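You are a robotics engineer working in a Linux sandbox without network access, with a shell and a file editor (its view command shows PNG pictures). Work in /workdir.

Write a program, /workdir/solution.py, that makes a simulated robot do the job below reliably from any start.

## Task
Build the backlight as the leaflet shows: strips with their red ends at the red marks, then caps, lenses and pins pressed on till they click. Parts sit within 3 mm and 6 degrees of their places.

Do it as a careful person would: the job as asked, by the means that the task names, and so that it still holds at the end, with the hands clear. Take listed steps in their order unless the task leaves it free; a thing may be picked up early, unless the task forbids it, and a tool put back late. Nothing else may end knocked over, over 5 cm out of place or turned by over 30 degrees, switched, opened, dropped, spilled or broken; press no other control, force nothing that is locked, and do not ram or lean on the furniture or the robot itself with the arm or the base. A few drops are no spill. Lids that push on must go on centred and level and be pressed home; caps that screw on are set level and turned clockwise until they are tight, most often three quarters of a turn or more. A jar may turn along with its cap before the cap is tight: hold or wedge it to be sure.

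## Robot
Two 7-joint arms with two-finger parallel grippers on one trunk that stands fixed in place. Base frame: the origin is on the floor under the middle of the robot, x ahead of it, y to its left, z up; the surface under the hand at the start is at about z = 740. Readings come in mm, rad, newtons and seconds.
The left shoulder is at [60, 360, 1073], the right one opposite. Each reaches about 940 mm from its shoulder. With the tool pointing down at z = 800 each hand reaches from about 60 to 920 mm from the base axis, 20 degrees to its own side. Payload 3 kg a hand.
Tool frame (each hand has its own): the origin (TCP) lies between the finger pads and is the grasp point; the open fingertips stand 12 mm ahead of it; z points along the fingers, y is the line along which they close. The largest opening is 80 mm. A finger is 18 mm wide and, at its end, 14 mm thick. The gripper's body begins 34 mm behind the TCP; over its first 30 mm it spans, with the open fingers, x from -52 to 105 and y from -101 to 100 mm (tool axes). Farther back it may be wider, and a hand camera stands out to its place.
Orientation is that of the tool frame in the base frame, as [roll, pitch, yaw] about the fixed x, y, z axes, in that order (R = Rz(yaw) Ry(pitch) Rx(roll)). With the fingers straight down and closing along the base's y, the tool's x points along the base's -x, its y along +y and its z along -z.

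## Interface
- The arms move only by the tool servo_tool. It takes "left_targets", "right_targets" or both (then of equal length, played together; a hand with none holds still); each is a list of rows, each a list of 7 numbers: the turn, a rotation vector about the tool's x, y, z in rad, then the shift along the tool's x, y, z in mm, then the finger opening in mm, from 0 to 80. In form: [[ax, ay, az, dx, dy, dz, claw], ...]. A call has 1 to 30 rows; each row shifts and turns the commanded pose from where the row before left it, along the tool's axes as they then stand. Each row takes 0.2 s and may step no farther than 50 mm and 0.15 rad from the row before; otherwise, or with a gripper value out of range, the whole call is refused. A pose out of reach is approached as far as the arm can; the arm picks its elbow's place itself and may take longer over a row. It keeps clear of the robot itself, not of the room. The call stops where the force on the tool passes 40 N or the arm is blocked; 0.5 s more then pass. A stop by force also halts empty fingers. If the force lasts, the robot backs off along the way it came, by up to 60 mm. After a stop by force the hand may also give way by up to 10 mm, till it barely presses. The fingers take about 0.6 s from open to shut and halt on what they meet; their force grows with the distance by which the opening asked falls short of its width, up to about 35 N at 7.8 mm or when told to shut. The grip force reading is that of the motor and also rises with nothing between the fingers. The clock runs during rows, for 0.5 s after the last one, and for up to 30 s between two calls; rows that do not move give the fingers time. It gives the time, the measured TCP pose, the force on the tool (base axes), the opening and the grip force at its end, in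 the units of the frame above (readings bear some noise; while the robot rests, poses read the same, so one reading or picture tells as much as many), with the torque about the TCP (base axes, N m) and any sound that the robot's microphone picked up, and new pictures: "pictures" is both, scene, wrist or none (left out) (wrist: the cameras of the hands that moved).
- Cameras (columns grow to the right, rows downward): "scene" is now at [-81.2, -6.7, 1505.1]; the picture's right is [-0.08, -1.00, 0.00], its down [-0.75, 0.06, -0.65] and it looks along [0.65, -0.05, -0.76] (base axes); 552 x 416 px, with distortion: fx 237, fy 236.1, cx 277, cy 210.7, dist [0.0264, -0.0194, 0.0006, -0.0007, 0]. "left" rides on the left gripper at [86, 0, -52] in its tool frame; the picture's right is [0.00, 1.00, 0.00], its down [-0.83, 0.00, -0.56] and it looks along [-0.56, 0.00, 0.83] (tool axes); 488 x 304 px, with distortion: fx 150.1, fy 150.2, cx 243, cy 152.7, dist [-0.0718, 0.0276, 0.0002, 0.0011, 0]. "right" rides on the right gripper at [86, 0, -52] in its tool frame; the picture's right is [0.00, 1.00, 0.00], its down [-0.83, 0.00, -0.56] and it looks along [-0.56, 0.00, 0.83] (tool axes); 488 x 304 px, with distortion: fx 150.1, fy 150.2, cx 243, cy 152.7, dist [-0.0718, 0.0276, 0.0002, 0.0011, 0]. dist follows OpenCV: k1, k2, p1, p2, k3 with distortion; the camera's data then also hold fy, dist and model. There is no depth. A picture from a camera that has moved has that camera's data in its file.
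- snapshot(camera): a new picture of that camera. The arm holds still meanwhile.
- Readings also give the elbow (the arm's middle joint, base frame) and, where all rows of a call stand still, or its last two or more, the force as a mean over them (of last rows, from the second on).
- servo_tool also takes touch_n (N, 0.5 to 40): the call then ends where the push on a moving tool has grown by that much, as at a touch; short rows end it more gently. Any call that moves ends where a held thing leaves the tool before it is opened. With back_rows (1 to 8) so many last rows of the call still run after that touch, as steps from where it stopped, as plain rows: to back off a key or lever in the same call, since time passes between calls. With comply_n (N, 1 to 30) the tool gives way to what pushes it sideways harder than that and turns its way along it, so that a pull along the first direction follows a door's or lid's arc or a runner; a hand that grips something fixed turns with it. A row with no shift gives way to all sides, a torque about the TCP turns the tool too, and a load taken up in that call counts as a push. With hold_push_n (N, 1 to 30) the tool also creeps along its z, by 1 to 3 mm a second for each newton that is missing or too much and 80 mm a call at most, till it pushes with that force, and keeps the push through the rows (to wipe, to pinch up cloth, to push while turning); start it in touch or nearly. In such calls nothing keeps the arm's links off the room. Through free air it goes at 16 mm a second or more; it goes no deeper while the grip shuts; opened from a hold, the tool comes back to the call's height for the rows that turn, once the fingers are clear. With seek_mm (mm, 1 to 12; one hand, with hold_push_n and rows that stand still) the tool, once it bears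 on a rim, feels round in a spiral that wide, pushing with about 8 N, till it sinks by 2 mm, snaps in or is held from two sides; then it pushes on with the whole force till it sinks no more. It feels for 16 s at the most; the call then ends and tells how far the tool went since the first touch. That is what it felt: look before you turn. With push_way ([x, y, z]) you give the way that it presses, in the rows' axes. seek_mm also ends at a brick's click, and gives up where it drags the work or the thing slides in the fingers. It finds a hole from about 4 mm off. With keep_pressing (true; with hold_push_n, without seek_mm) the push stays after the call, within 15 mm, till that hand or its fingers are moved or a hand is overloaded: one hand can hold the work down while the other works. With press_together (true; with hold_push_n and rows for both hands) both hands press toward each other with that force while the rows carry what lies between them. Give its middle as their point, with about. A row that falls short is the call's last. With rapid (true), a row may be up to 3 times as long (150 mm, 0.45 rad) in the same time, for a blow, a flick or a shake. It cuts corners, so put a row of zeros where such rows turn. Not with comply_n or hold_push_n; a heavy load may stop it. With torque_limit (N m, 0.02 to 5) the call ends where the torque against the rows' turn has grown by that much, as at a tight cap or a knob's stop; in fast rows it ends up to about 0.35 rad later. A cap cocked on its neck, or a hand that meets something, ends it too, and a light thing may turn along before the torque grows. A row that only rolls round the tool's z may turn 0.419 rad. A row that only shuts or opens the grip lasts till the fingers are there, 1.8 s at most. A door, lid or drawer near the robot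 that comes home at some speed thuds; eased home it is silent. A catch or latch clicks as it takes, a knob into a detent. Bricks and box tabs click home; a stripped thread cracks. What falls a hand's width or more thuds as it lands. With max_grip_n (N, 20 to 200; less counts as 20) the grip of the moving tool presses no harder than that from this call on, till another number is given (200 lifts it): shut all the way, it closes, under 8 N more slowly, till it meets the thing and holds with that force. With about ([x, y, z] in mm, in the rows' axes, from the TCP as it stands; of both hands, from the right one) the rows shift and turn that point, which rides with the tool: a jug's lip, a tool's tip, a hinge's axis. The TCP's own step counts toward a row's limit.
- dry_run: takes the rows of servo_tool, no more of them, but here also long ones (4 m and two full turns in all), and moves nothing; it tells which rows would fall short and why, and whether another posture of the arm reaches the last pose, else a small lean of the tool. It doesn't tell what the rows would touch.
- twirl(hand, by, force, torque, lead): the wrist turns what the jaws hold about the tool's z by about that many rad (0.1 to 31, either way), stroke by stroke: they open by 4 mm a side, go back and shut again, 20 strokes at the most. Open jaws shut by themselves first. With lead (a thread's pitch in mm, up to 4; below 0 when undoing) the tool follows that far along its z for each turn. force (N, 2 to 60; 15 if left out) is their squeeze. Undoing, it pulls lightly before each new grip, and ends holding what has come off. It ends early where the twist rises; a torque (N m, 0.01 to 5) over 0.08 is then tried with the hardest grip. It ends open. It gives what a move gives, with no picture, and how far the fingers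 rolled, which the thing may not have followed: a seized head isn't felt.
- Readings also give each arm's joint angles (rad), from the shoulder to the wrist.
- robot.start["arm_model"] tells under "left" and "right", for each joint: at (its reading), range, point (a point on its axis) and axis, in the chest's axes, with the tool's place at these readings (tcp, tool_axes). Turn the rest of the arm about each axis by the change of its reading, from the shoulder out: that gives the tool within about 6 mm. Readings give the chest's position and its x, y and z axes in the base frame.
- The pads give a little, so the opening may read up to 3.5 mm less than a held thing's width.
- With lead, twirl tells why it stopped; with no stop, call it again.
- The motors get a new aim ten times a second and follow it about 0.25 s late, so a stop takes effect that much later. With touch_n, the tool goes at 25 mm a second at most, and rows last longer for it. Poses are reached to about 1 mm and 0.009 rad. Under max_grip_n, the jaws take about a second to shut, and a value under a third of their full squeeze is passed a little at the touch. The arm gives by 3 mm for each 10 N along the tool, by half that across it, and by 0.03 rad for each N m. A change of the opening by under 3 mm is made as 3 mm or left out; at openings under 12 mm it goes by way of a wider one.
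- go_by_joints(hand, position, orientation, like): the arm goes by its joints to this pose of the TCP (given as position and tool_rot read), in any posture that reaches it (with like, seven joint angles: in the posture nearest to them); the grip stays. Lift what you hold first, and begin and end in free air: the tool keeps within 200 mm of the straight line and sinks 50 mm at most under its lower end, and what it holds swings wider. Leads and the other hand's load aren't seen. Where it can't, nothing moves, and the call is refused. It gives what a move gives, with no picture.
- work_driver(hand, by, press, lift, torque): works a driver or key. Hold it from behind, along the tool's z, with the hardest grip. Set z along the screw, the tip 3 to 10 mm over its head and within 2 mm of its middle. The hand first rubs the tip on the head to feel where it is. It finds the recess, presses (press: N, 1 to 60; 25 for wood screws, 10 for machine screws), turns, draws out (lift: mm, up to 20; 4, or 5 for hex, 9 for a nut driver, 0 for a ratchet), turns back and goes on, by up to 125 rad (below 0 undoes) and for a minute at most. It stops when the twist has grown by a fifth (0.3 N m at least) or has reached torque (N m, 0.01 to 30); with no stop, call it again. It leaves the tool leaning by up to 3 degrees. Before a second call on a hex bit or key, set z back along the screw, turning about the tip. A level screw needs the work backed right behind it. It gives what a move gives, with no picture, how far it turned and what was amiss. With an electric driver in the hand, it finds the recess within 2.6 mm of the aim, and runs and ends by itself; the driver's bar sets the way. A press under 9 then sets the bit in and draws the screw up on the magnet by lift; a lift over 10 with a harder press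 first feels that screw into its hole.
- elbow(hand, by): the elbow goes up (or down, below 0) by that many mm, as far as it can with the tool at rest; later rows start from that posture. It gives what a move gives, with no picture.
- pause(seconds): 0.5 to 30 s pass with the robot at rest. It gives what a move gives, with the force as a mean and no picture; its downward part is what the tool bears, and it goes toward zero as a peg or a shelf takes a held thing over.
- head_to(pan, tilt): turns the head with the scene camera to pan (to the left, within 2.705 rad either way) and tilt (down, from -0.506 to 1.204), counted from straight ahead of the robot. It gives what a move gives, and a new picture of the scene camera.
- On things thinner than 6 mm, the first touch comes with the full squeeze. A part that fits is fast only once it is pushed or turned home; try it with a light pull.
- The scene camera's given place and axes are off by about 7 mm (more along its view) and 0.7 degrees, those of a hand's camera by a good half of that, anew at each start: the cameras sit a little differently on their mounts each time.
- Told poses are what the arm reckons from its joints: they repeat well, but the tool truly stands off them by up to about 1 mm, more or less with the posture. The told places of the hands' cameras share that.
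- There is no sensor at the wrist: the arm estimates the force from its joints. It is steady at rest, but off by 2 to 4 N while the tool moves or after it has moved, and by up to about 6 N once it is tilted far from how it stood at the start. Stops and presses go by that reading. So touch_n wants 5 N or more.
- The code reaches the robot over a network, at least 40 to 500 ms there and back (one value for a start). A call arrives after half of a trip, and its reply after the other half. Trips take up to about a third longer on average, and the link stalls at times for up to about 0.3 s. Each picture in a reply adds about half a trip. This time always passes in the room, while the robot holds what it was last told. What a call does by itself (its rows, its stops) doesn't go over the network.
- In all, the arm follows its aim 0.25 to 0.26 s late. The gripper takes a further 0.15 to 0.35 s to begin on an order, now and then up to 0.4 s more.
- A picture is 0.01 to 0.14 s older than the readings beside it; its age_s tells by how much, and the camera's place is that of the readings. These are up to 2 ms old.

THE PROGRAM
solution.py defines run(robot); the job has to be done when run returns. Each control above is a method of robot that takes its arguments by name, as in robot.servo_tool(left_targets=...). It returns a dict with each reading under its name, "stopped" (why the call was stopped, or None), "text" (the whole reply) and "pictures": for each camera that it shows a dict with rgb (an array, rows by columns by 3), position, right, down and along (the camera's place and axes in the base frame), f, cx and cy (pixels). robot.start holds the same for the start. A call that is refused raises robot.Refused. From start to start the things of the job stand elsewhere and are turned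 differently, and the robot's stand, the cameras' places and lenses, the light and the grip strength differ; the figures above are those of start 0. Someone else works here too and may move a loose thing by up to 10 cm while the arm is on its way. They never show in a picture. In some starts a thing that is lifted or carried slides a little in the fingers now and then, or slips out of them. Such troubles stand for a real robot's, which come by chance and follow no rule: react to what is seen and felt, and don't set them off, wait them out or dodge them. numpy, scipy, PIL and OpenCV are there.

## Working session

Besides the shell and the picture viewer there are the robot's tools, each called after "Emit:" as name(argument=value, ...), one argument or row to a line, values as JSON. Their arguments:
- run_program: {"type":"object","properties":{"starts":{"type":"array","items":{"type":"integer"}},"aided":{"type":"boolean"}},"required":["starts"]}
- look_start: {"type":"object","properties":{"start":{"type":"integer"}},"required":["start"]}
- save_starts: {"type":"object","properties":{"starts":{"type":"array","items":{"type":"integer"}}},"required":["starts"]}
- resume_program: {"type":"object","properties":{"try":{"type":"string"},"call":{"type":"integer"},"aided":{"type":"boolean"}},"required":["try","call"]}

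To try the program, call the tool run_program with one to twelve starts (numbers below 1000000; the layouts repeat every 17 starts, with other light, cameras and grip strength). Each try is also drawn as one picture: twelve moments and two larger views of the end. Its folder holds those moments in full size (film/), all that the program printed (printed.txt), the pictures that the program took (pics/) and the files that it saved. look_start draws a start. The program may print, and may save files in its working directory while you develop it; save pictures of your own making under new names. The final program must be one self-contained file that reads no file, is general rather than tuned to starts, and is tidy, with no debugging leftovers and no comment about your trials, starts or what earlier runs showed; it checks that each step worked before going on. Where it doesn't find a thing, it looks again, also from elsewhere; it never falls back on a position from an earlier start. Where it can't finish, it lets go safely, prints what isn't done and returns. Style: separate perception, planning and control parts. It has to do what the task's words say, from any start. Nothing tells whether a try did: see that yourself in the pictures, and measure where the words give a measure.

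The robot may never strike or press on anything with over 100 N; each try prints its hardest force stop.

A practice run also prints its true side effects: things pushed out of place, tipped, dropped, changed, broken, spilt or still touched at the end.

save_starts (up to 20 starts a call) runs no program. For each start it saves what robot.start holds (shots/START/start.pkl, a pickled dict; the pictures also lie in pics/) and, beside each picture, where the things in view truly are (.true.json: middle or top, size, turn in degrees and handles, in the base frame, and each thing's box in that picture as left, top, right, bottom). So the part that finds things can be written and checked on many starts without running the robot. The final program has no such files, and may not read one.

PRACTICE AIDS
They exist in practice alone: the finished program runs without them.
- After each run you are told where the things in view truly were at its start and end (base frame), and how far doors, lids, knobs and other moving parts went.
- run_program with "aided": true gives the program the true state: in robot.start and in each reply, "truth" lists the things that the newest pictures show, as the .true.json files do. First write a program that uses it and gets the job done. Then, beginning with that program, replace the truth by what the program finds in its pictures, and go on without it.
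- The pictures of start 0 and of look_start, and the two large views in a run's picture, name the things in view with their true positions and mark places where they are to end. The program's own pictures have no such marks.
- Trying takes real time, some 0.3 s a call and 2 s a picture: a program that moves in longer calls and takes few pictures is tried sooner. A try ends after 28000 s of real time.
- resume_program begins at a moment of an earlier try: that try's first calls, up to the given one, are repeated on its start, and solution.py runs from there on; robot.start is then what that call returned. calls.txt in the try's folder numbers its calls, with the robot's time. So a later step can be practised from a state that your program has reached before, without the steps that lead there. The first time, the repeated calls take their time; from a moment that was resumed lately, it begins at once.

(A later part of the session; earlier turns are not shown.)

```bash
cd /workdir && cat src/b2_chassis.py
```

```text
# =============================================================================
# Perception: the large things
# =============================================================================

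class Overview:
    """Several views merged into one plan of the workplace, at one height."""

    GRAIN = 4.0

    def __init__(self, views, height):
        self.points = grid(np.arange(200, 1100, self.GRAIN), np.arange(-800, 801, self.GRAIN), height)
        self.colours = [view.colours_at(view.project(self.points)) for view in views]
        self.weights = [view.sees(self.points) * unit(view.camera.origin - self.points)[..., 2] ** 4
                        for view in views]

    def votes(self, test):
        """From 1 where all views pass a colour test to -1 where none does; 0 where none sees."""
        return (sum(weight * np.where(test(colours), 1, -1) for colours, weight in zip(self.colours, self.weights))
                / (sum(self.weights) + 0.01))

    def covered_by(self, frame, half, margin=0.0):
        return (abs(frame.inverse()(self.points)[..., :2]) < vec(*half) + margin).all(-1)

    def best_match(self, votes, pattern, size, yaws):
        """Where a pattern agrees best with the votes: the score, 2 at most, and its x, y and yaw.

        pattern(x, y) gives the regions that should and that should not have votes.
        """
        steps = np.arange(-(size // self.GRAIN), size // self.GRAIN + 1) * self.GRAIN
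        best = (-np.inf,)
        for yaw in yaws:
            x, y, _ = np.moveaxis(grid(steps, steps) @ rotation(0, 0, yaw), -1, 0)
            inside, around = pattern(x, y)
            scores = cv2.filter2D(votes, -1, inside / inside.sum() - around / around.sum(),
                                  borderType=cv2.BORDER_CONSTANT)
            cell = np.unravel_index(scores.argmax(), scores.shape)
            best = max(best, (scores[cell], *self.points[cell][:2], yaw))
        return best

    def find_box(self, votes, half, table, least):
        def pattern(x, y):
            beyond = np.maximum(abs(x) - half[0], abs(y) - half[1])
            return beyond < -2, (beyond > 3) & (beyond < 14)

        score, x, y, yaw = self.best_match(votes, pattern, np.hypot(*half) + 20, np.arange(0, 180, 3) * DEG)
        return Frame.level((x, y, table), yaw) if score > least else None


def slid(frame):
    """Placement for fit_outline: a frame that slides, rises and turns about its z."""
    return lambda values, _view=None: frame @ Frame.level(values[:3], values[3])


def nudged(frame):
    """Placement for fit_outline: a frame that moves freely."""
    return lambda values, _view=None: frame @ Frame.nudge(values)


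def fit_level(views, outline_from, frame, spread, reaches):
    fit = fit_outline(views, outline_from, slid(frame), spread, reaches)
    return slid(frame)(fit.values), fit


def both_ways(frame):
    return [frame, frame @ Frame.level((0, 0, 0), np.pi)]


def balance_colours(views, table):
    """A first white balance, from the colour that fills most of the workplace."""
    points = grid(np.arange(350, 800, 10), np.arange(-600, 601, 10), table)
    colours = np.concatenate([view.colours(points) for view in views]) + 1
    greener = colours[colours[:, 0] < np.percentile(colours[:, 0] / colours[:, 1], 50) * colours[:, 1]]
    views[0].optics.gain = views[0].optics.gain * TABLE_COLOUR / np.median(greener, axis=0)


def top_edges(half, height, mix):
    """Outline of a box's top, for fit_outline."""
    outline = Outline.rectangle((-half[0], half[0]), (-half[1], half[1]), height, mix, spacing=8, trim=6)
    return lambda _eye: outline


def box_contour(half, height, mix):
    return lambda eye: Outline.silhouette([slab(half, height)], eye, mix, spacing=3)


rim_outline = top_edges(CHASSIS_HALF, WALL_HEIGHT, NOT_GREEN)
holder_outline = box_contour(HOLDER_HALF, TRAY_HEIGHT, NOT_GREEN + DARK)


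def over_the_wall(outline, eye):
    """Leaves out what the chassis' own walls hide."""
    shares = (WALL_HEIGHT - outline.points[:, 2:]) / (eye[2] - outline.points[:, 2:])
    crossing = outline.points + shares * (eye - outline.points)
    return outline.where((abs(crossing[:, :2]) < vec(*CHASSIS_HALF) - WALL_THICKNESS - 2).all(1))


def socket_outline(eye, x=0.0, y=0.0):
    body = np.vstack([ring(SOCKET_RADIUS, FLOOR_HEIGHT), ring(SOCKET_RADIUS, SOCKET_HEIGHT)]) + vec(x, y, 0)
    return Outline.join([Outline.silhouette([body], eye, DARK, spacing=2),
                         Outline.circle((x, y, SOCKET_HEIGHT), SOCKET_BORE, DARK, 12)])


def chassis_outline(eye, bare_rows=RIB_ROWS):
    """The red marks, the sockets and the far edges of the ribs that are still bare."""
    pieces = [socket_outline(eye, x, y) for x, y in SOCKETS]
    for y in RIB_ROWS:
        mark = Outline.rectangle(MARK_SPAN, (y - MARK_HALF_WIDTH, y + MARK_HALF_WIDTH), FLOOR_HEIGHT, RED)
        lid = RIB_HEIGHT if y in bare_rows else LAID_STRIP_HEIGHT + PLUG_HEIGHT
        hidden_from = -STRIP_HALF[0] - 1 - max(0.0, eye[0] + STRIP_HALF[0]) * (lid - FLOOR_HEIGHT) / (eye[2] - lid)
        pieces.append(mark.where(mark.points[:, 0] < hidden_from))
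    for y in bare_rows:
        for side in (-1, 1):
            edge = y + side * RIB_HALF_WIDTH
            if side * (edge - eye[1]) > 0:
                pieces.append(Outline.line((side * 110, edge, RIB_HEIGHT), (-side * 110, edge, RIB_HEIGHT),
                                           DARK, spacing=12))
    return over_the_wall(Outline.join(pieces), eye)


def find_chassis(views, table):
    """Searches the whole table for the chassis; returns its frame, or None."""
    overview = Overview(views, table + WALL_HEIGHT)
    frame = overview.find_box(overview.votes(is_neutral), CHASSIS_HALF, table, 1.0)
    if frame is None:
        return None
    frame, _ = fit_level(views, rim_outline, frame, (10, 10, 0.01, 0.05), (6, 4, 3))
    marks = grid(np.arange(MARK_SPAN[0] - 4, MARK_SPAN[1] + 9, 2), np.add.outer(RIB_ROWS, (-6, 0, 6)).ravel(),
                 FLOOR_HEIGHT)
    redness = [sum((view.colours(way(marks)) @ RED > 30).sum() for view in views) for way in both_ways(frame)]
    return both_ways(frame)[int(np.argmax(redness))] if max(redness) > 2 * min(redness) + 5 else None


def darkest_spot(view, point, scope=7.0):
    """Looks for a hole of the holder near a point; returns how much darker than the top it is, and its middle."""
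    steps = np.arange(-scope - 4, scope + 4.1, 0.5)
    points = point + grid(steps, steps)
    if not view.sees(point + ring(scope, 0, 8)).all():
        return 0.0, point
    light = cv2.GaussianBlur(view.colours_at(view.project(points)).mean(-1), (0, 0), 3)
    inner = np.s_[8:-8, 8:-8]
    cell = np.unravel_index(light[inner].argmin(), light[inner].shape)
    return 1 - light[inner][cell] / np.percentile(light, 30), points[inner][cell]


def find_hole(view, point):
    """The middle of the holder's hole near a point, or None."""
    darkness, spot = darkest_spot(view, point)
    if darkness < 0.25:
        return None
    rim = Outline.circle((0, 0, 0), HOLDER_BORE, DARK)
    return fit_level([view], lambda _eye: rim, Frame(spot), (1, 1, 0.01, 0.001), (2, 2))[0].origin


def find_furniture(views, table):
    """Finds the chassis, the leaflet and what the parts are supplied on; returns their frames by name."""
    found = {"chassis": find_chassis(views, table)}
    low, trays = Overview(views, table), Overview(views, table + TRAY_HEIGHT)
    elsewhere = ~trays.covered_by(found["chassis"], CHASSIS_HALF, 4) if found["chassis"] else 1
    green, wood = trays.votes(is_table), trays.votes(is_wood)

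    def lower_edge(x, y):
        along = abs(y) < LEAFLET_HALF_WIDTH
        beside = (abs(abs(y) - LEAFLET_HALF_WIDTH - 25) < 15) & (abs(x - 8) < 8)
        return along & (x > 3) & (x < 45), (along & (x < -4) & (x > -20)) | beside

    score, x, y, yaw = low.best_match(-low.votes(is_table) * elsewhere * (low.points[..., 0] > 700), lower_edge,
                                      LEAFLET_HALF_WIDTH + 50, np.arange(-44, 45, 2) * DEG)
    if score > 1.2:
        found["leaflet"] = Frame.level((x, y, table), yaw)
        elsewhere = elsewhere & ~trays.covered_by(found["leaflet"] @ Frame((200, 0, 0)), (200, LEAFLET_HALF_WIDTH), 20)
    found["holder"] = trays.find_box(np.maximum(trays.votes(is_black), -green - 1) * elsewhere, HOLDER_HALF, table, 1.0)
    found["board"] = trays.find_box(wood * elsewhere, BOARD_HALF, table, 1.3)
    if found["board"]:
        elsewhere = elsewhere & ~trays.covered_by(found["board"], BOARD_HALF, 6)
    found["rack"] = trays.find_box(np.where(elsewhere, (wood - green) / 2, -1), RACK_HALF, table, 0.7)
    for name, outline_from in (("holder", holder_outline), ("board", top_edges(BOARD_HALF, TRAY_HEIGHT, PALE)),
                               ("rack", top_edges(RACK_HALF, RACK_PLATE, NOT_GREEN))):
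        if found[name]:
            found[name], _ = fit_level(views, outline_from, found[name], (4, 4, 0.01, 0.04), (3, 2, 2))
    if found["holder"]:
        found["holder"] = max(both_ways(found["holder"]), key=lambda way: sum(
            darkest_spot(view, hole)[0] ** 2 for view in views for hole in way(HOLDER_HOLES)))
    return {name: frame for name, frame in found.items() if frame}


def calibrate(views, chassis):
    """Learns a camera's mount error and colour cast from its views of the bare chassis.

    Returns the chassis' frame as that arm sees it, or None if the views don't agree.
    """
    optics = views[0].optics

    def place(values, view):
        return (view.camera @ Frame.nudge(values[4:]).inverse() @ view.told.inverse()
                @ slid(chassis)(values))

    spread = (8, 8, 0.05, 0.03, 5, 5, 5, 0.01, 0.01, 0.01)
    rough = fit_outline(views, rim_outline, place, spread, (14, 10, 6, 4, 3))
    fine = fit_outline(views, chassis_outline, place, spread, (4, 3, 2, 2, 2), rough.values)
    if fine.support < 0.6:
        return None
    optics.mount, optics.calibrated = Frame.nudge(fine.values[4:]), True
    chassis = slid(chassis)(fine.values)
    floor = chassis(grid(range(-120, 121, 10), (-36, -24, 24, 36), FLOOR_HEIGHT))
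    white = np.concatenate([view.colours(floor) for view in views])
    white = white[((white / optics.gain).max(1) < 250) & (white.min(1) > 120)]
    if len(white):
        optics.gain = optics.gain / np.median(white / white[:, 1:2], axis=0)
    return chassis


def strip_outline(_eye=None):
    x, y = STRIP_HALF
    return Outline.join(
        [Outline.line((-side * 130, -side * y, 0), (side * 130, -side * y, 0), ANY, 8) for side in (1, -1)]
        + [Outline.circle((x, 0, 0), HOLE_RADIUS, DARK, 8) for x in STRIP_HOLES]
        + [Outline.circle((x, 0, DIODE_HEIGHT), DIODE_RADIUS, YELLOW, 12) for x in DIODES]
        + [Outline.rectangle(PLUG_SPAN, (-PLUG_HALF_WIDTH, PLUG_HALF_WIDTH), PLUG_HEIGHT, RED, 4)])


def fit_strip(views, frame, spread=(6, 6, 6, 0.05, 0.03, 0.03)):
    """Refines a strip's frame; returns None if no strip is there."""
    fit = fit_outline(views, strip_outline, nudged(frame), spread, (5, 3, 2, 2))
    return frame @ Frame.nudge(fit.values) if fit.support > 0.6 and fit.count > 25 else None


def find_strips(views, table):
    """Finds strips by a red plug with three yellow diodes in line."""
    yaws = np.arange(0, 360, 0.5) * DEG
    probes = np.array([[(x + dx, 0, DIODE_HEIGHT) for dx in (0, -9, 9)] for x in DIODES]) - PLUG
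    fan = np.stack([probes @ rotation(0, 0, yaw).T for yaw in yaws])
    plugs = [(view, ray) for view in views for ray, pixels in view.blobs(is_red, view.rays) if pixels > 5]
    strips = []
    for view, ray in sorted(plugs, key=lambda plug: plug[1][2]):
        guesses = np.array([view.at_height(ray, table + height + PLUG_HEIGHT) for height in range(2, 24, 3)])
        if any(apart(guess, strip(PLUG)) < 12 for guess in guesses for strip in strips):
            continue
        points = (guesses[:, None, None, None] + fan).reshape(-1, 3, 3)
        yellow = np.array([other.colours_at(other.project(points)) @ YELLOW for other in views])
        seen = np.array([other.sees(points[:, 0]) for other in views])
        contrast = (seen * (yellow[..., 0] - yellow[..., 1:].max(-1))).max(0).clip(0, 50)
        scores = contrast.reshape(len(guesses), len(yaws), len(DIODES)).sum(-1)
        index, turn = np.unravel_index(scores.argmax(), scores.shape)
        strip = scores.max() > 45 and fit_strip(views, Frame.level(guesses[index], yaws[turn]) @ Frame(-PLUG))
        if strip and all(apart(strip.origin, other.origin) > 12 for other in strips):
            strips.append(strip)
    return strips
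```

```bash
cd /workdir && cat src/b3_parts.py
```

```text
# =============================================================================
# Perception: the small parts
# =============================================================================

@functools.lru_cache
def surface(kind):
    """Dense points on a part, with their normals and albedos."""
    points, normals, albedos = [], [], []
    for (r0, z0, _), (r1, z1, albedo) in zip(kind.profile, kind.profile[1:]):
        length = np.hypot(r1 - r0, z1 - z0)
        for share in np.arange(0.15, length, 0.3) / length:
            radius = r0 + share * (r1 - r0)
            spokes = ring(1, 0, int(radius * 21) + 4)
            points.append(radius * spokes + (z0 + share * (z1 - z0)) * UP)
            normals.append((spokes * (z1 - z0) - (r1 - r0) * UP) / length)
            albedos.append(np.full(len(spokes), albedo))
    return np.vstack(points), np.vstack(normals), np.concatenate(albedos)


@dataclass
class Sighting:
    """A part as matched in one view: the ray to its centre and how well its picture is explained."""
    part: Part
    eye: np.ndarray
    gain: float
    quality: float

    @property
    def ray(self):
        return unit(self.part.centre - self.eye)


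class Patch:
    """A small square of a view, redrawn as if the camera faced it, in which parts are matched."""

    GRAIN = 0.5
    STAMP = 42

    def __init__(self, view, part, scope):
        centre, self.eye = part.centre, view.camera.origin
        ahead = unit(centre - self.eye)
        right = unit(np.cross(view.camera.axes[:, 1], ahead))
        self.frame = Frame(centre, np.stack([right, np.cross(ahead, right), ahead], -1))
        self.distance = np.linalg.norm(centre - self.eye)
        self.blur = 0.8 * self.distance / view.focal[0] / self.GRAIN
        self.scope = round(scope / self.GRAIN)
        steps = np.arange(-self.scope - 2 * self.STAMP, self.scope + 2 * self.STAMP + 1) * self.GRAIN
        points = self.frame(grid(steps, steps))
        rgb = view.colours_at(view.project(points))
        inner = np.s_[self.STAMP:-self.STAMP, self.STAMP:-self.STAMP]
        background = cv2.medianBlur(rgb.clip(0, 255).astype(np.uint8), 2 * self.STAMP + 1)[inner]
        # A cap is told by its hue, so what a shadow could do to the background counts for less.
        shadow = unit(np.median(background, axis=(0, 1)))
        self.metric = np.float32(np.eye(3) - (0.7 if part.kind is CAP else 0) * np.outer(shadow, shadow))
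        self.background = background @ self.metric
        self.difference = rgb[inner] @ self.metric - self.background
        self.seen = view.sees(points[inner]).astype(np.float32)

    def draw(self, part):
        """How a part in the middle of the patch would cover it, and how light it would be."""
        points, normals, albedos = surface(part.kind)
        turn = part.frame.axes
        local = points @ (turn.T @ self.frame.axes)
        cells = np.round(local[:, :2] / (1 + local[:, 2:] / self.distance) / self.GRAIN).astype(int) + self.STAMP
        order = np.argsort(-local[:, 2])
        order = order[((cells >= 0) & (cells <= 2 * self.STAMP)).all(1)[order]]
        cover, light = np.zeros((2, 2 * self.STAMP + 1, 2 * self.STAMP + 1), np.float32)
        shades = albedos * np.interp(normals @ turn[2], (-1, 0, 1), (0.1, part.kind.side_light, 1))
        light[cells[order, 1], cells[order, 0]] = shades[order]
        cover[cells[order, 1], cells[order, 0]] = 1
        return [cv2.GaussianBlur(layer, (0, 0), self.blur) for layer in (cover, light)]

    def match(self, part):
        """Slides a part's picture over the patch to where it explains most of what differs from the background."""
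        def slide(image, stamp):
            return cv2.matchTemplate(image * self.seen, stamp, cv2.TM_CCORR)

        cover, light = self.draw(part)
        colour = np.float32(part.kind.colour) @ self.metric
        agreement = slide(self.difference @ colour, light) + slide(self.background @ colour, light * cover)
        energy = slide(np.float32(colour @ colour), light ** 2) + 1e-3
        hiding = (2 * slide((self.difference * self.background).sum(-1), cover)
                  + slide((self.background ** 2).sum(-1), cover ** 2))
        brightness = (agreement / energy).clip(*part.kind.brightness)
        gains = 2 * brightness * agreement - brightness ** 2 * energy - hiding
        row, column = (index + 1 for index in np.unravel_index(gains[1:-1, 1:-1].argmax(), gains[1:-1, 1:-1].shape))
        shift = [index - self.scope + np.clip((a - c) / min(2 * (a - 2 * b + c), -1e-6), -1, 1)
                 for index, (a, b, c) in ((column, gains[row, column - 1:column + 2]),
                                          (row, gains[row - 1:row + 2, column]))]
        around = cv2.dilate((light > 0.1).astype(np.float32), np.ones((7, 7), np.uint8))
        window = np.s_[row:row + len(cover), column:column + len(cover)]
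        total = ((self.difference[window] ** 2).sum(-1) * self.seen[window] * around).sum()
        shown = (self.seen[window] * light).sum() / light.sum()
        centre = self.frame(vec(*shift, 0) * self.GRAIN)
        return Sighting(replace(part, centre=centre), self.eye, gains[row, column] * self.GRAIN ** 2,
                        gains[row, column] / (total + 1) * (shown > 0.6))


def attitudes(kind):
    """The ways in which a part may rest on a level surface."""
    standing = [(0.0, 0.0)] if kind is PIN else [(0.0, 0.0), (0.0, np.pi)]
    return standing + [(yaw, np.pi / 2) for yaw in np.arange(0, 360, 20) * DEG]


def identify(views, guess, scope):
    """Finds the kind and attitude that best explain what all the views show near a guess.

    Returns a sighting for each view.
    """
    patches = [Patch(view, guess, scope) for view in views]

    def best_of(trials):
        return max(([patch.match(trial) for patch in patches] for trial in trials),
                   key=lambda sightings: sum(sighting.gain for sighting in sightings))

    kinds = [CAP] if guess.kind is CAP else [LENS, PIN]
    best = best_of(Part(kind, guess.centre, *attitude) for kind in kinds for attitude in attitudes(kind))
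    if best[0].part.tilt == np.pi / 2:
        for name, step in (("yaw", 6), ("tilt", 15), ("yaw", 3), ("tilt", 5), ("yaw", 1.5)):
            part = best[0].part
            best = best_of(replace(part, **{name: getattr(part, name) + k * step * DEG}) for k in (0, -1, 1, -2, 2))
    return best


def triangulate(sightings, height, doubt):
    """The point nearest to all the rays, given that it lies about that high."""
    normal, moment = np.outer(UP, UP) / doubt ** 2, UP * height / doubt ** 2
    for sighting in sightings:
        across = np.eye(3) - np.outer(sighting.ray, sighting.ray)
        weight = (250 / np.linalg.norm(sighting.part.centre - sighting.eye)) ** 2
        normal, moment = normal + weight * across, moment + weight * across @ sighting.eye
    return np.linalg.solve(normal, moment)


def strip_in_hand(view, hold):
    """Where a strip lies in the tool's frame, even if it has slid or swung between the pads, or None."""
    spread, best = (3, 1, 1.5, 0.02, 0.03, 0.01), (0.7, None)
    for shift, swing in itertools.product((0, -7, 7), vec(0, -4, 4, -9, 9, -15, 15) * DEG):
        guess = Frame((shift, 0, 0), rotation(0, swing, 0)) @ hold
        fit = fit_outline([view.of_load], strip_outline, nudged(view.tool @ guess), spread, (5, 3, 2, 2))
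        if fit.support > best[0] and fit.count > 25:
            best = (fit.support, guess @ Frame.nudge(fit.values))
        if best[0] > 0.82:
            break
    return best[1]
```

```bash
cd /workdir && cat src/b4_scene.py
```

```text
# =============================================================================
# Perception: what is known to be where
# =============================================================================

class Relief:
    """The height of some things on the table, on a grid of 1 mm."""

    CORNER, SIZE = vec(100, -900), (1100, 1800)

    def __init__(self, table, pieces):
        """Each convex piece counts as high as its highest point."""
        self.heights = np.full(self.SIZE[::-1], table, np.float32)
        self.widened = {}
        for points in sorted(pieces, key=lambda piece: piece[:, 2].max()):
            hull = cv2.convexHull(np.round(points[:, :2] - self.CORNER).astype(np.int32))
            cv2.fillConvexPoly(self.heights, hull, max(table, float(points[:, 2].max())))

    def under(self, points, room=0):
        """The greatest height within room of each point."""
        if room not in self.widened:
            disc = cv2.getStructuringElement(cv2.MORPH_ELLIPSE if room < 8 else cv2.MORPH_RECT, (2 * room + 1,) * 2)
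            self.widened[room] = cv2.dilate(self.heights, disc)
        cells = np.clip(np.round(points[..., :2] - self.CORNER), 0, vec(*self.SIZE) - 1).astype(int)
        return self.widened[room][cells[..., 1], cells[..., 0]]

    def clears(self, points, room, headroom):
        return bool((points[:, 2] - self.under(points, room)).min() >= headroom)


@dataclass(eq=False)
class Seat:
    """A place in the chassis for a strip (kind None) or a part: where its origin belongs."""
    kind: Kind
    point: np.ndarray
    filled: bool = False

    def __str__(self):
        return f"{self.kind.name if self.kind else 'strip'} at ({self.point[0]:.0f}, {self.point[1]:.0f})"


class Scene:
    """The things on the table as last seen, and which seats are filled."""

    def __init__(self):
        self.table = NOMINAL_TABLE
        self.furniture, self.strips, self.parts = {}, [], []
        self.bare_table = self.table_edge = None
        self.seats = (
            [Seat(None, vec(0, y, LAID_STRIP_HEIGHT)) for y in RIB_ROWS]
            + [Seat(kind, vec(x, y, LAID_STRIP_HEIGHT + kind.half_height))
               for kind, xs in ((CAP, STRIP_HOLES), (LENS, DIODES)) for y in RIB_ROWS for x in xs]
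            + [Seat(PIN, vec(x, y, SOCKET_HEIGHT + PIN.half_height)) for x, y in SOCKETS])

    @property
    def chassis(self):
        return self.furniture["chassis"]

    def open_seats(self, kind):
        return [seat for seat in self.seats if seat.kind is kind and not seat.filled]

    def loose(self, kind):
        return self.strips if kind is None else [part for part in self.parts if part.kind is kind]

    def free_holes(self):
        holes = self.furniture["holder"](HOLDER_HOLES) if "holder" in self.furniture else []
        return [hole for hole in holes if all(apart(hole, part.centre) > 12 for part in self.parts)]

    def forget(self, thing):
        self.strips = [strip for strip in self.strips if strip is not thing]
        self.parts = [part for part in self.parts if part is not thing]

    def pieces(self, without=None, parts=True):
        things = [(frame, PIECES[name]) for name, frame in self.furniture.items()]
        things += [(self.chassis @ Frame(seat.point), seat.kind.pieces if seat.kind else STRIP_PIECES)
                   for seat in self.seats if seat.filled]
        things += [(strip, STRIP_PIECES) for strip in self.strips if strip is not without]
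        things += [(part.frame, part.kind.pieces) for part in self.parts if parts and part is not without]
        return [frame(piece) for frame, pieces in things for piece in pieces]

    def ground(self):
        """What parts may rest on."""
        return Relief(self.table, self.pieces(parts=False))

    def survey(self, views):
        """Takes stock of everything from views that cover the table."""
        self.furniture.update(find_furniture(views, self.table))
        if "chassis" not in self.furniture:
            return
        if not any(seat.kind and seat.filled for seat in self.seats):
            self.sort_strips(find_strips(views, self.table))
        overview = Overview(views, self.table)
        green = cv2.medianBlur((overview.votes(is_table) > 0).astype(np.uint8), 7)
        inland = cv2.erode(green, np.ones((21, 21), np.uint8), borderValue=0) > 0
        self.bare_table = overview.points[::10, ::10][inland[::10, ::10]]
        self.table_edge = cv2.convexHull(overview.points[inland][:, :2].astype(np.float32))
        self.parts = self.find_parts(views)

    def sort_strips(self, strips):
        """Tells the loose strips from those that still lie where they were laid."""
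        laid = [seat for seat in self.seats if seat.kind is None and seat.filled]
        self.strips = [strip for strip in strips if all(self.strip_error(strip, seat) > 4.5 for seat in laid)]
        for seat in laid:
            seat.filled = any(self.strip_error(strip, seat) <= 4.5 for strip in strips)

    def strip_error(self, strip, seat):
        """How far a strip's holes are from the feet of a seat's studs."""
        holes = np.array([(x, 0, 0) for x in STRIP_HOLES])
        return abs(strip(holes) - self.chassis(seat.point + holes)).max()

    def buried(self, strip):
        """Whether some other loose strip lies over a strip's place."""
        others = [other(piece) for other in self.strips if other is not strip for piece in STRIP_PIECES]
        face = strip(grid(np.arange(-STRIP_HALF[0], STRIP_HALF[0], 3), (-STRIP_HALF[1], 0, STRIP_HALF[1])))
        return bool((Relief(self.table, others).under(face) > face[..., 2] + 0.5).any())

    def over_chassis(self, points):
        return (abs(self.chassis.inverse()(points)[..., :2]) < CHASSIS_HALF).all(-1)

    def inland(self, point):
        """How far a point lies from the table's edge."""
        return cv2.pointPolygonTest(self.table_edge, point[:2].tolist(), True) + 40

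    def spots(self, view, ground):
        """Guesses at the blue and the pale parts in one view."""
        leaflet = [self.furniture["leaflet"](piece * (1, 1.1, 1)) for piece in PIECES["leaflet"]
                   if "leaflet" in self.furniture]
        pale = [self.chassis(slab(CHASSIS_HALF, WALL_HEIGHT))] + [
            strip(slab(vec(*STRIP_HALF) + 3, PLUG_HEIGHT)) for strip in self.strips]
        rays = view.rays
        heights = self.table + vec(0.5, 5, 10, 15, 19, 25, 60, 120, 190, 250)
        samples = np.array([view.at_height(rays, height) for height in heights if height < view.camera.origin[2]])
        free = view.sees(samples[0], border=1)
        for kind, test, screens in ((CAP, is_blue, leaflet), (LENS, is_pale, leaflet + pale)):
            screened = (Relief(self.table, screens).under(samples, 2) > samples[..., 2]).any(0)
            for ray, pixels in view.blobs(test, rays, free & ~screened):
                path = view.at_height(ray, self.table + np.arange(40.0, 3, -1)[:, None])
                centre = path[np.argmax(path[:, 2] <= ground.under(path) + 5.5)]
                area = pixels * (np.linalg.norm(centre - view.camera.origin) / view.focal[0]) ** 2
                if pixels > 3 and 35 < area < 1500 and self.inland(centre) > 5:
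                    yield Part(kind, centre)

    def review(self, view, centre, radius):
        """Brings the loose parts round a point up to date."""
        def covered(part):
            return apart(part.centre, centre) < radius and view.sees(part.centre + ring(12, 0, 6)).all()

        found = self.find_parts([view], covered)
        self.parts = found + [part for part in self.parts if not covered(part)
                              and not any(self.shows_same(view, new, part) for new in found)]

    def find_parts(self, views, wanted=lambda guess: True):
        """The loose parts that the views show, each as told by the view that shows it best."""
        ground = self.ground()
        guesses = [(view, guess) for view in views for guess in self.spots(view, ground) if wanted(guess)]
        guesses.sort(key=lambda pair: np.sum((pair[0].camera.origin - pair[1].centre) ** 2 * (3, 3, 1)))
        known = [Part(seat.kind, self.chassis(seat.point)) for seat in self.seats if seat.kind and seat.filled]
        parts = []
        for view, guess in guesses:
            if not any(self.shows_same(view, guess, other) for other in known + parts):
                sighting, = identify([view], guess, 7)
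                part = self.settle([sighting], ground)
                if sighting.quality > 0.45 and not any(self.shows_same(view, part, other) for other in known + parts):
                    parts.append(part)
        return parts

    @staticmethod
    def shows_same(view, part, other):
        offset = np.cross(other.centre - part.centre, unit(part.centre - view.camera.origin))
        return (part.kind is CAP) == (other.kind is CAP) and np.linalg.norm(offset) < other.kind.radius + 6

    def settle(self, sightings, ground):
        """The part that the sightings show, at the height that suits what it rests on."""
        part = sightings[0].part
        centre = triangulate(sightings, part.centre[2], 5.0)
        supports = np.unique(ground.under(centre + np.vstack([ring(3, 0, 8), ring(0, 0, 1)])))
        height = min(supports + part.clearance, key=lambda z: abs(z - centre[2]))
        crossing = min(a.ray @ b.ray for a in sightings for b in sightings) < np.cos(20 * DEG)
        return replace(part, centre=triangulate(sightings, height, 5.0 if crossing and abs(height - centre[2]) > 3 else 0.6))

    def chassis_features(self, eye):
        """The outline of all that is fixed in the chassis by now."""
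        laid = [seat.point for seat in self.seats if seat.kind is None and seat.filled]
        covers = [seat.point for seat in self.seats if seat.kind and seat.filled]
        bare_rows = [y for y in RIB_ROWS if all(point[1] != y for point in laid)]
        strip, rim = strip_outline(), rim_outline(eye)
        steep = unit(eye - rim.points)[:, 2] > 0.5
        outline = Outline.join([chassis_outline(eye, bare_rows), rim.where(steep)]
                               + [over_the_wall(replace(strip, points=strip.points + point), eye) for point in laid])
        for point in covers:
            outline = outline.where(np.linalg.norm((outline.points - point)[:, :2], axis=1) > 7)
        return outline

    def track_chassis(self, view):
        """Follows the chassis as it creeps; returns its frame as this view shows it, or None if it is gone."""
        fits = []
        for shift in ((0, 0, 0), (5, 0, 0), (-5, 0, 0), (0, 5, 0), (0, -5, 0)):
            fits.append(fit_level([view], self.chassis_features, self.chassis @ Frame(shift), (2, 2, 0.7, 0.01),
                                  (6, 4, 2, 2)))
            if fits[-1][1].support > 0.8:
                break
        frame, fit = max(fits, key=lambda pair: pair[1].support)
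        if fit.support < 0.48 or fit.count < 25:
            return None
        self.furniture["chassis"] = Frame.level((*frame.origin[:2], self.table), frame.yaw)
        return frame

    def shows_filled(self, view, seat):
        """Whether a seat is seen to hold its part, or None if the view can't tell."""
        if seat.kind is None:
            strip = fit_strip([view], self.chassis @ Frame(seat.point), (2, 2, 3, 0.02, 0.03, 0.01))
            return strip is not None and self.strip_error(strip, seat) < 3
        top = self.chassis(seat.point + seat.kind.half_height * UP)
        if not view.sees(top + ring(12, 0, 6)).all():
            return None
        if seat.kind is CAP:
            return is_blue(view.colours(top + ring(2.5, 0, 8))).mean() > 0.7
        if seat.kind is PIN:
            return is_pale(view.colours(top + ring(4.5, 0, 12))).mean() > 0.5
        diode = self.chassis(seat.point + (DIODE_HEIGHT - LENS.half_height) * UP)
        return is_yellow(view.colours(diode + ring(1.2, 0, 8))).mean() < 0.3
```

```bash
cd /workdir && cat src/c1_reach.py src/c2_relief.py src/c3_planner.py
```

```text
# =============================================================================
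# Planning
# =============================================================================

class Reach:
    """An arm's kinematics with the elbow up, as far as planning needs them."""

    UPPER_ARM, FOREARM, FOREARM_KINK = 326.6, 392.8, 12.1 * DEG
    WRIST_TO_TCP, WRIST_OFFSET = 207.0, 88.0
    SPAN = (270.0, 711.0)
    ROLL = (-3.45, 1.88)

    def __init__(self, start, side):
        self.mirror = 1 if side == "left" else -1
        self.shoulder = vec(*start["chest position"]) + start["arm_model"][side]["point"][0]

    def outward(self, point):
        return bearing(point - self.shoulder)

    def swivel(self, tool, elbow):
        """How far the elbow has swung away from its highest place."""
        arm = unit(tool.origin - self.WRIST_TO_TCP * tool.axis - self.shoulder)
        aside = unit(np.cross(UP, arm))
        return abs(np.arctan2((elbow - self.shoulder) @ aside, (elbow - self.shoulder) @ np.cross(arm, aside)))

    def wound(self, point, yaw):
        """The winding of a yaw that the wrist can have at that point."""
        middle = self.outward(point) + self.mirror * sum(self.ROLL) / 2
        return middle + wrap(yaw - middle)

    def within(self, pose, farthest, nearest=0.0):
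        """The pose moved toward the shoulder or away from it until it lies between those radii."""
        radius = apart(pose.position, self.shoulder)
        return pose.moved((np.clip(radius, nearest, farthest) - radius) * heading(self.outward(pose.position)))

    def strain(self, pose, slack=0.0):
        """0 for an easy pose, rising toward the arm's limits, and infinite beyond them.

        The limits keep a margin, which a slack of 1 uses up.
        """
        tool = pose.frame
        flange = tool.origin - self.WRIST_TO_TCP * tool.axis - self.shoulder
        forearm = unit(flange)
        for _ in range(4):
            offset = unit(forearm - (forearm @ tool.axis) * tool.axis)
            wrist = flange - self.WRIST_OFFSET * offset
            span = np.linalg.norm(wrist)
            sag = np.arccos(np.clip((self.FOREARM ** 2 + span ** 2 - self.UPPER_ARM ** 2)
                                    / (2 * self.FOREARM * span), -1, 1))
            pitch = np.arcsin(wrist[2] / span) - sag - self.FOREARM_KINK
            forearm = np.cos(pitch) * heading(bearing(wrist)) + np.sin(pitch) * UP
        bend = np.arccos(forearm @ tool.axis)
        twist = abs(wrap(np.arctan2(offset @ np.cross(UP, heading(bearing(wrist))), offset @ heading(bearing(wrist)))))
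        winding = pose.yaw - bearing(wrist)
        roll = self.mirror * (winding + wrap(np.arctan2(-offset @ tool.axes[:, 1], -offset @ tool.axes[:, 0]) - winding))
        if not (self.SPAN[0] - 10 * slack < span < self.SPAN[1] + 7 * slack
                and self.ROLL[0] - 0.15 * slack < roll < self.ROLL[1] + 0.15 * slack
                and bend > (12 - 4 * slack) * DEG and twist < (82 + 6 * slack) * DEG):
            return np.inf
        return (max(0, span - 670) / 40) ** 2 + max(0, 30 * DEG - bend) / (10 * DEG) + max(0, twist - 1.0) / 0.3


def skin(low, high, spacing):
    """Points on the surface of a box."""
    axes = [np.linspace(a, b, int(np.ceil((b - a) / spacing)) + 1) for a, b in zip(low, high)]
    points = np.stack(np.meshgrid(*axes), -1).reshape(-1, 3)
    return points[((points == low) | (points == high)).any(1)]


@functools.lru_cache
def finger_points(opening):
    return np.vstack([skin(low, high, 2.0 if high[2] > 0 else 4.0) for low, high in finger_boxes(opening)])


BODY_POINTS = np.vstack(
    [skin(*PALM_BOX, 7.0), skin((-52, -22, -70), (-32, 22, -44.5), 6.0)]
    + [np.linspace((x, -23, z), (x, 23, z), 8) for a, b in zip(CAMERA_PROFILE, CAMERA_PROFILE[1:])
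       for x, z in np.linspace(a, b, 6)]
    + [ring(62, z, 24) for z in range(-100, -300, -20)])


def tip_height(grip, lean):
    """How far the lowest corner of the fingertips lies above a point of the tool."""
    return (grip[2] - FINGER_TIP) * np.cos(lean) + grip[0] * np.sin(lean) - FINGER_HALF_WIDTH * abs(np.sin(lean))


def pad_margin(points):
    """How far inside the pads' rim points of the tool lie."""
    return np.minimum(FINGER_HALF_WIDTH - abs(points[:, 0]), FINGER_TIP - points[:, 2])


def crowding(relief, pose, opening, width=None):
    """0 where the gripper has plenty of room, more where it has less, infinite where it would touch.

    With width, the fingers must also be free to shut that far.
    """
    tool = pose.frame
    if relief.clears(tool(BODY_POINTS), 7, 2.0) and (
            width is None or relief.clears(tool(finger_points(width + 2)), 0, 0.4)):
        fingers = tool(finger_points(opening))
        for penalty, room in ((0.0, 5), (1.0, 3), (2.5, 2), (5.0, 1)):
            if relief.clears(fingers, room, 0.4):
                return penalty
    return np.inf


def cheapest(candidates, further_cost):
    """The best of some (cost, item) pairs, where further_cost(item) is slow and never negative."""
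    best = (np.inf, None)
    for cost, item in sorted(candidates, key=lambda pair: pair[0]):
        if cost >= best[0]:
            break
        best = min(best, (cost + further_cost(item), item), key=lambda pair: pair[0])
    return best


@dataclass
class Transfer:
    """How a thing is taken, how the tool will lean at the put, and whether that is at a seat.

    hold is the thing's frame in the tool's; spare is how much deeper than pick
    the fingers should go if they find room.
    """
    side: str
    pick: Pose
    hold: Frame
    width: float
    opening: float
    put_lean: float
    seating: bool = True
    spare: float = 0.0


class Planner:
    """Chooses poses and routes that the arms can reach and that touch nothing."""

    YAWS = np.arange(0, 360, 15) * DEG
    LEAN_RANGE = (-50 * DEG, 35 * DEG)
    LEAN_OVER_HOLDER = 41 * DEG
    TRAVEL_HEIGHT = 46.0
    DETOUR_COST = 5.0
    PARKING = vec(380, 520, 220)
    STATIONS = ((690, 420), (660, 120), (420, 120), (430, 420))

    def __init__(self, scene, arms, without=None):
        self.scene, self.arms = scene, arms
        self.relief = Relief(scene.table, scene.pieces(without))
        self._hole_costs = {}

    def _turn_cost(self, side, yaw):
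        pose = self.arms[side].pose
        return 0.2 * abs(yaw - pose.yaw) + (apart(pose.position, self.parking(side).position) < 20)

    def _pose(self, side, grip, target, yaw, lean):
        return Pose.placing(grip, target, self.arms[side].reach.wound(target, yaw), lean)

    def _effort(self, side, pose, opening, width=None):
        reach = self.arms[side].reach
        strain = reach.strain(pose)
        across = (-reach.mirror * pose.frame([(0, 0, 0), (0, 0, -250)])[:, 1]).max()
        trespass = max(0.0, across - 120) / 100 + max(0.0, across - 280) / 20
        return strain + trespass + crowding(self.relief, pose, opening, width) if np.isfinite(strain) else strain

    # Ways and views

    def route(self, side, goal, load):
        """A safe way from where an arm stands to the goal, with load's points in its hand, or None."""
        arm = self.arms[side]
        points = np.vstack([BODY_POINTS, finger_points(round(arm.opening))[::3], load])

        def lifted(pose):
            return pose.raised(max(0.0, self.scene.table + self.TRAVEL_HEIGHT - pose.frame(points)[:, 2].min()))

        def safe(way):
            steps = [step for a, b in zip(way, way[1:]) for step in a.steps_to(b, 15, 0.1)]
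            return all(arm.reach.strain(step, 1) < np.inf and self.relief.clears(step.frame(points), 6, 1.5)
                       for step in steps)

        ends = [lifted(arm.pose), lifted(goal)]
        for radii, leaning, rise in itertools.product(((900,), (640,), (540, 500), (450,)), (1, 0), (0, 70, 160)):
            first, last = (arm.reach.within(end, *radii).raised(rise) for end in ends)
            vias = [first, lifted(replace(first, lean=leaning * first.lean)),
                    lifted(replace(last, lean=leaning * last.lean)), last]
            way = [ends[0], *vias, ends[1]]
            if safe(way):
                return way + [goal]
        return None

    def parking(self, side):
        """Where an arm is out of the other one's way."""
        return Pose(self.PARKING * (1, self.arms[side].reach.mirror, 1) + self.scene.table * UP, 0.0)

    def stations(self, side, turn):
        """Poses that overlook an arm's half of the table; each turn has other ones."""
        mirror = self.arms[side].reach.mirror
        shift, yaw = (55 * heading(2.4 * turn), 25 * DEG * np.sin(2 * turn)) if turn else (np.zeros(3), 0.0)
        poses = [self._pose(side, CAMERA, vec(x, mirror * y, self.scene.table + 280) + shift, mirror * yaw, -18 * DEG)
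                 for x, y in self.STATIONS]
        choices = [[self.arms[side].reach.within(pose, radius) for radius in (900, 680, 640, 600)] for pose in poses]
        usable = [[pose for pose in choice if self._effort(side, pose, 40) < np.inf] for choice in choices]
        return [choice[0] for choice in usable if choice]

    def look(self, side, target, distance, slant=0.0, yaws=YAWS):
        """The cost and the pose of a clear view of a point, from about that distance and angle off the vertical."""
        def ray(yaw, off):
            return heading(yaw) * np.sin(slant + off) - UP * np.cos(slant + off)

        def pose(yaw, off, aside, length):
            return self._pose(side, CAMERA, target - length * ray(yaw, off), yaw, slant + off + aside - CAMERA_TILT)

        def further_cost(choice):
            sight_line = target - np.arange(22, choice[3], 3)[:, None] * ray(*choice[:2])
            return self._effort(side, pose(*choice).raised(-12), 40) if self.relief.clears(sight_line, 3, 0) else np.inf

        candidates = [(self._turn_cost(side, self.arms[side].reach.wound(target, yaw)) + abs(off) / 8
                       + abs(aside - 12) / 20 + further * 4, (yaw, off * DEG, aside * DEG, distance * (1 + further)))
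                      for yaw in yaws for off in (0, -12, 12, 24, 36) for aside in (0, 12, 24)
                      for further in (0, 0.2, 0.5)]
        cost, choice = cheapest(candidates, further_cost)
        return cost, choice and pose(*choice)

    def calibration_looks(self, side):
        """Views of the chassis from several sides and distances."""
        chassis, reach = self.scene.chassis, self.arms[side].reach
        looks = [self.look(side, chassis((x, 0, FLOOR_HEIGHT)), distance, slant * DEG,
                           reach.outward(chassis.origin) + (reach.mirror * turn + vec(0, -15, 15)) * DEG)
                 for x, distance, slant, turn in ((0, 270, 4, 0), (-70, 170, 0, 45), (-70, 150, 24, 0),
                                                  (40, 170, 0, -30), (-60, 170, 0, -90))]
        return [pose for _, pose in looks if pose]

    def bench(self, near, room=45):
        """Free places on the table, each with a cost for its distance and for being close to the edge."""
        places = self.scene.bare_table * (1, 1, 0) + self.scene.table * UP
        places = places[self.relief.under(places, room) < self.scene.table + 1]
        return [(apart(place, near) / 120 + max(0, 120 - self.scene.inland(place)) / 40, place) for place in places]

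    def probe(self, side):
        """A pose in which the shut fingertips would just touch a free place on the table, or None."""
        reach = self.arms[side].reach
        poses = [(cost, Pose(place + FINGER_TIP * UP, reach.outward(place)))
                 for cost, place in self.bench(self.scene.chassis.origin, 60)]
        return cheapest(poses, lambda pose: self._effort(side, pose.raised(1), 0))[1]

    # Strips

    @staticmethod
    def _strip_grips():
        """The cost of each way of holding a strip, with its frame in the tool's, its width and the bite it lacks."""
        for turn, lean in itertools.product(vec(0, 180, 90, -90) * DEG, vec(0, -10, 10, -20, 20) * DEG):
            across = abs(np.sin(turn)) < 0.5
            if across:
                for offset, spare in itertools.product((0, -18, 18, -45, 45, -64, 64, -100, 100, 125), (0, 1.5, 3)):
                    tool = Pose(vec(offset, 0, 7.5 + spare), turn, lean)
                    yield (abs(lean) * 7 + abs(offset) / 30 + spare ** 2 * (0.6 + abs(offset) / 60),
                           tool.frame.inverse(), 2 * STRIP_HALF[1], spare)
            for spare in (0, 2):
                tool = Pose.placing(FINGER_TIP * UP, vec(PLUG[0], 0, 1 + spare + FINGER_HALF_WIDTH * abs(np.sin(lean))),
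                                    turn, lean)
                yield (abs(lean) * 14 + 6 + spare, tool.frame.inverse(),
                       2 * PLUG_HALF_WIDTH if across else PLUG_SPAN[1] - PLUG_SPAN[0], spare)

    def strip_transfer(self, strip):
        """The best way to take a strip, by its edges or its plug, that is to be laid on a bare rib, or None."""
        def further_cost(choice):
            side, hold, width, opening, _ = choice
            effort = self._effort(side, self.laying(side, hold, strip), opening, width)
            return effort + self.rib(side, hold, width)[0] if np.isfinite(effort) else effort

        _, choice = cheapest([(cost + gap_cost, (side, hold, width, width + 2 * gap, spare))
                              for side in self.arms for cost, hold, width, spare in self._strip_grips()
                              for gap_cost, gap in ((0, 7), (2, 3.5))], further_cost)
        if choice is None:
            return None
        side, hold, width, opening, spare = choice
        pick = self.laying(side, hold, strip)
        return Transfer(side, pick, hold, width, opening, pick.lean, spare=spare)

    def laying(self, side, hold, place):
        """The pose that brings a strip, held like that, to a place, as nearly as a level closing line allows."""
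        tool = place @ hold.inverse()
        pose = Pose.near(tool, self.arms[side].reach.wound(tool.origin, bearing(tool.axes[:, 1]) - np.pi / 2))
        grip = hold.inverse()(FINGER_TIP * UP) * (1, 0, 0)
        return Pose.placing(hold(grip), place(grip), pose.yaw, pose.lean)

    def rib(self, side, hold, width):
        """The cost of the best bare rib for a strip held like that, and its seat with the tool's pose.

        Far ribs come first, so that no strip is carried over a laid one.
        """
        chassis, rack = self.scene.chassis, self.scene.furniture.get("rack", self.scene.chassis)
        face = grid(np.arange(-STRIP_HALF[0], STRIP_HALF[0], 3), (-STRIP_HALF[1] - 2, STRIP_HALF[1] + 2), 0)
        seats = sorted((seat for seat in self.scene.open_seats(None)
                        if self.relief.clears(chassis(seat.point + face.reshape(-1, 3)), 0, 1)),
                       key=lambda seat: -apart(chassis(seat.point), rack.origin))
        candidates = [(0.5 * rank, (seat, self.laying(side, hold, chassis @ Frame(seat.point))))
                      for rank, seat in enumerate(seats)]
        return cheapest(candidates, lambda pair: 1.5 * self._effort(side, pair[1], width + 6, width))

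    # Caps, lenses and pins

    def part_transfer(self, part):
        """The best way to bring a part to a seat, or else one step nearer to that, or None."""
        cost, transfer = self._transfer(part, True)
        if cost > self.DETOUR_COST:
            detour_cost, detour = self._transfer(part, False)
            if detour:
                detour_cost += self.place(detour.side, part, detour.hold, detour.put_lean)[0]
            if detour_cost + self.DETOUR_COST < cost:
                return detour
        return transfer

    def _handlings(self, part, advance):
        """The cost, yaw, pick lean and put lean of each way of handling a part.

        To advance is to seat an upright part, to stand up a lying one and to
        lay down an inverted one; else the part is only moved to a better place.
        """
        level = part.upright or part.inverted
        if part.upright or not advance:
            for yaw, lean in itertools.product(self.YAWS, (0, -10, 10, -20, 20, -30, 30)):
                skew = 0.0 if level else 3 * abs(np.sin(2 * yaw)) + 2 * abs(np.sin(yaw))
                yield abs(lean) / 8 + skew, yaw + part.yaw * (not level), lean * DEG, lean * DEG
            return
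        turns = (itertools.product(self.YAWS, (np.pi / 2, -np.pi / 2)) if level
                 else [(part.yaw, part.tilt), (part.yaw + np.pi, -part.tilt)])
        low, high = self.LEAN_RANGE
        for (yaw, turn), lean in itertools.product(turns, np.linspace(low, high, 18)):
            put_lean = np.clip(lean + turn, low, self.LEAN_OVER_HOLDER if part.kind is PIN else high)
            short = abs(lean + turn - put_lean) / DEG
            if short < (6 if part.kind is PIN else 11):
                yield short / 4 + abs(lean + put_lean) / (30 * DEG), yaw, lean, put_lean

    @staticmethod
    def _grips(part, yaw, lean, put_lean, seating):
        """A part's width between the pads, and the costs of some points of the tool at which its centre may be held."""
        turn = Frame(axes=Pose(np.zeros(3), yaw, lean).frame.axes.T @ part.frame.axes)
        points = turn(np.vstack([ring(radius, height, 72) for radius, height, _ in part.kind.profile]))
        low, high = points[:, 1].min(), points[:, 1].max()
        contacts = [points[abs(points[:, 1] - extreme) < 0.13] for extreme in (low, high)]
        put = Part.at(part.kind, Pose(np.zeros(3), 0, put_lean).frame @ turn)
        grips = []
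        for x in (0, -1.5, 1.5, -3, 3, -5, 5, -7, 7):
            column = []
            for z in np.arange(6, 15, 0.5):
                grip = vec(x, -(low + high) / 2, z)
                bite = min(pad_margin(grip + contact).max() for contact in contacts)
                room = part.clearance + tip_height(grip, lean)
                drop = max(0.0, 0.5 - put.clearance - tip_height(grip, put_lean))
                if bite > 1.8 and room > (1.3 if seating else 0.45) and drop < 5:
                    column.append((0.6 * max(0, 5 + 1.5 * seating - bite) + 0.03 * x * x + 0.1 * abs(room - 3)
                                   + 0.6 * max(0, 1.5 - room) + 0.4 * drop, grip))
            grips += [min(column, key=lambda pair: pair[0]), column[-1]] if column else []
        return round(high - low), grips

    def _transfer(self, part, advance):
        seating = advance and part.upright
        level = part.upright or part.inverted
        grips = functools.lru_cache(None)(lambda *angles: self._grips(part, *angles, seating))
        seat_cost = functools.lru_cache(None)(lambda side, lean, *grip: self.seat(side, part.kind, vec(*grip), lean)[0])
        candidates = []
        for side, (cost, yaw, lean, put_lean) in itertools.product(self.arms, self._handlings(part, advance)):
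            rough = self._pose(side, vec(0, 0, 10), part.centre, yaw, lean)
            if np.isfinite(self.arms[side].reach.strain(rough, 1)):
                if advance and part.kind is PIN and not seating:
                    cost += self._hole_cost(side, put_lean)
                width, points = grips(0.0 if level else yaw, lean, put_lean)
                candidates += [(cost + grip_cost + gap_cost + self._turn_cost(side, rough.yaw),
                                (side, yaw, lean, put_lean, grip, width, width + 2 * gap))
                               for grip_cost, grip in points for gap_cost, gap in ((0, 6), (1, 4), (3, 2.5))]

        def further_cost(choice):
            side, yaw, lean, put_lean, grip, width, opening = choice
            effort = self._effort(side, self._pose(side, grip, part.centre, yaw, lean), opening, width)
            return effort + seat_cost(side, put_lean, *grip) if seating and np.isfinite(effort) else effort

        cost, choice = cheapest(candidates, further_cost)
        if choice is None:
            return cost, None
        side, yaw, lean, put_lean, grip, width, opening = choice
        pick = self._pose(side, grip, part.centre, yaw, lean)
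        return cost, Transfer(side, pick, pick.frame.inverse() @ part.frame, width, opening, put_lean, seating)

    def _effort_over(self, side, place, yaw, lean):
        """A rough measure for handling a part at a place."""
        return self._effort(side, self._pose(side, FINGER_TIP * UP, place + 8 * UP, yaw, lean), 30)

    def _hole_cost(self, side, lean):
        if (side, lean) not in self._hole_costs:
            self._hole_costs[side, lean] = min((self._effort_over(side, hole, yaw, lean)
                                                for hole in self.scene.free_holes() for yaw in self.YAWS), default=np.inf)
        return self._hole_costs[side, lean]

    def seat(self, side, kind, grip, lean):
        """The cost of the best open seat for a part held like that, and that seat with the tool's pose."""
        chassis = self.scene.chassis
        candidates = []
        for seat, yaw in itertools.product(self.scene.open_seats(kind), self.YAWS):
            pose = self._pose(side, grip, chassis(seat.point), yaw, lean)
            poor_view = (abs(chassis.inverse()(pose.frame(CAMERA))[:2]) - (90, 50)).clip(0).sum() / 60
            candidates.append((poor_view + self._turn_cost(side, pose.yaw), (seat, pose)))
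        return cheapest(candidates, lambda pair: 1.5 * self._effort(side, pair[1], round(2 * kind.radius + 8)))

    @staticmethod
    def pressing(pose, top):
        """The pose, turned like another, in which the lowest edge of the fingertips touches a point."""
        edge = vec(np.clip(pose.lean / (5 * DEG), -1, 1) * (FINGER_HALF_WIDTH - 1), 0, FINGER_TIP)
        return Pose.placing(edge, top, pose.yaw, pose.lean)

    def place(self, side, part, hold, lean):
        """The cost of the place from which a part is best taken on, and that place with the tool's pose.

        An upright pin goes into a hole of the holder, all else onto the table.
        """
        put = Part.at(part.kind, Pose(np.zeros(3), 0, lean).frame @ hold)
        height = max(put.clearance, 0.5 - tip_height(hold.origin, lean))
        places = ([(0.0, hole) for hole in self.scene.free_holes()] if part.kind is PIN and put.upright
                  else self.bench(part.centre))
        low, high = self.LEAN_RANGE

        @functools.lru_cache(None)
        def onward_cost(taker, next_lean):
            if put.upright:
                return self.seat(taker, part.kind, vec(0, 0, 10), next_lean)[0]
            return self._hole_cost(taker, self.LEAN_OVER_HOLDER if next_lean < 0 else low) if part.kind is PIN else 0.0

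        @functools.lru_cache(None)
        def next_cost(index, top_toward):
            if put.upright:
                ways = itertools.product(self.YAWS[::3], (0.0, -10 * DEG))
            elif put.inverted:
                ways = itertools.product(self.YAWS[::3], (low, high))
            else:
                ways = [(top_toward, low), (top_toward + np.pi, high)]
            return min(onward_cost(taker, way[1]) + 2 * (taker != side) + self._effort_over(taker, places[index][1], *way)
                       for way in ways for taker in self.arms)

        def pose_at(index, yaw):
            pose = self._pose(side, hold.origin, places[index][1] + height * UP, yaw, lean)
            if part.kind is PIN and put.upright:
                return pose.moved((places[index][1] - (pose.frame @ hold)(PEG_TIP)) * (1, 1, 0))
            return pose

        def further_cost(choice):
            index, yaw = choice
            effort = self._effort(side, pose_at(index, yaw), 32)
            top_toward = 0.0 if put.upright or put.inverted else yaw + put.yaw
            return effort + next_cost(index, top_toward) if np.isfinite(effort) else effort

        cost, choice = cheapest([(cost + 0.5 * self._turn_cost(side, self.arms[side].reach.wound(place, yaw)), (index, yaw))
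                                 for index, (cost, place) in enumerate(places) for yaw in self.YAWS], further_cost)
        return cost, choice and (places[choice[0]][1], pose_at(*choice))
```

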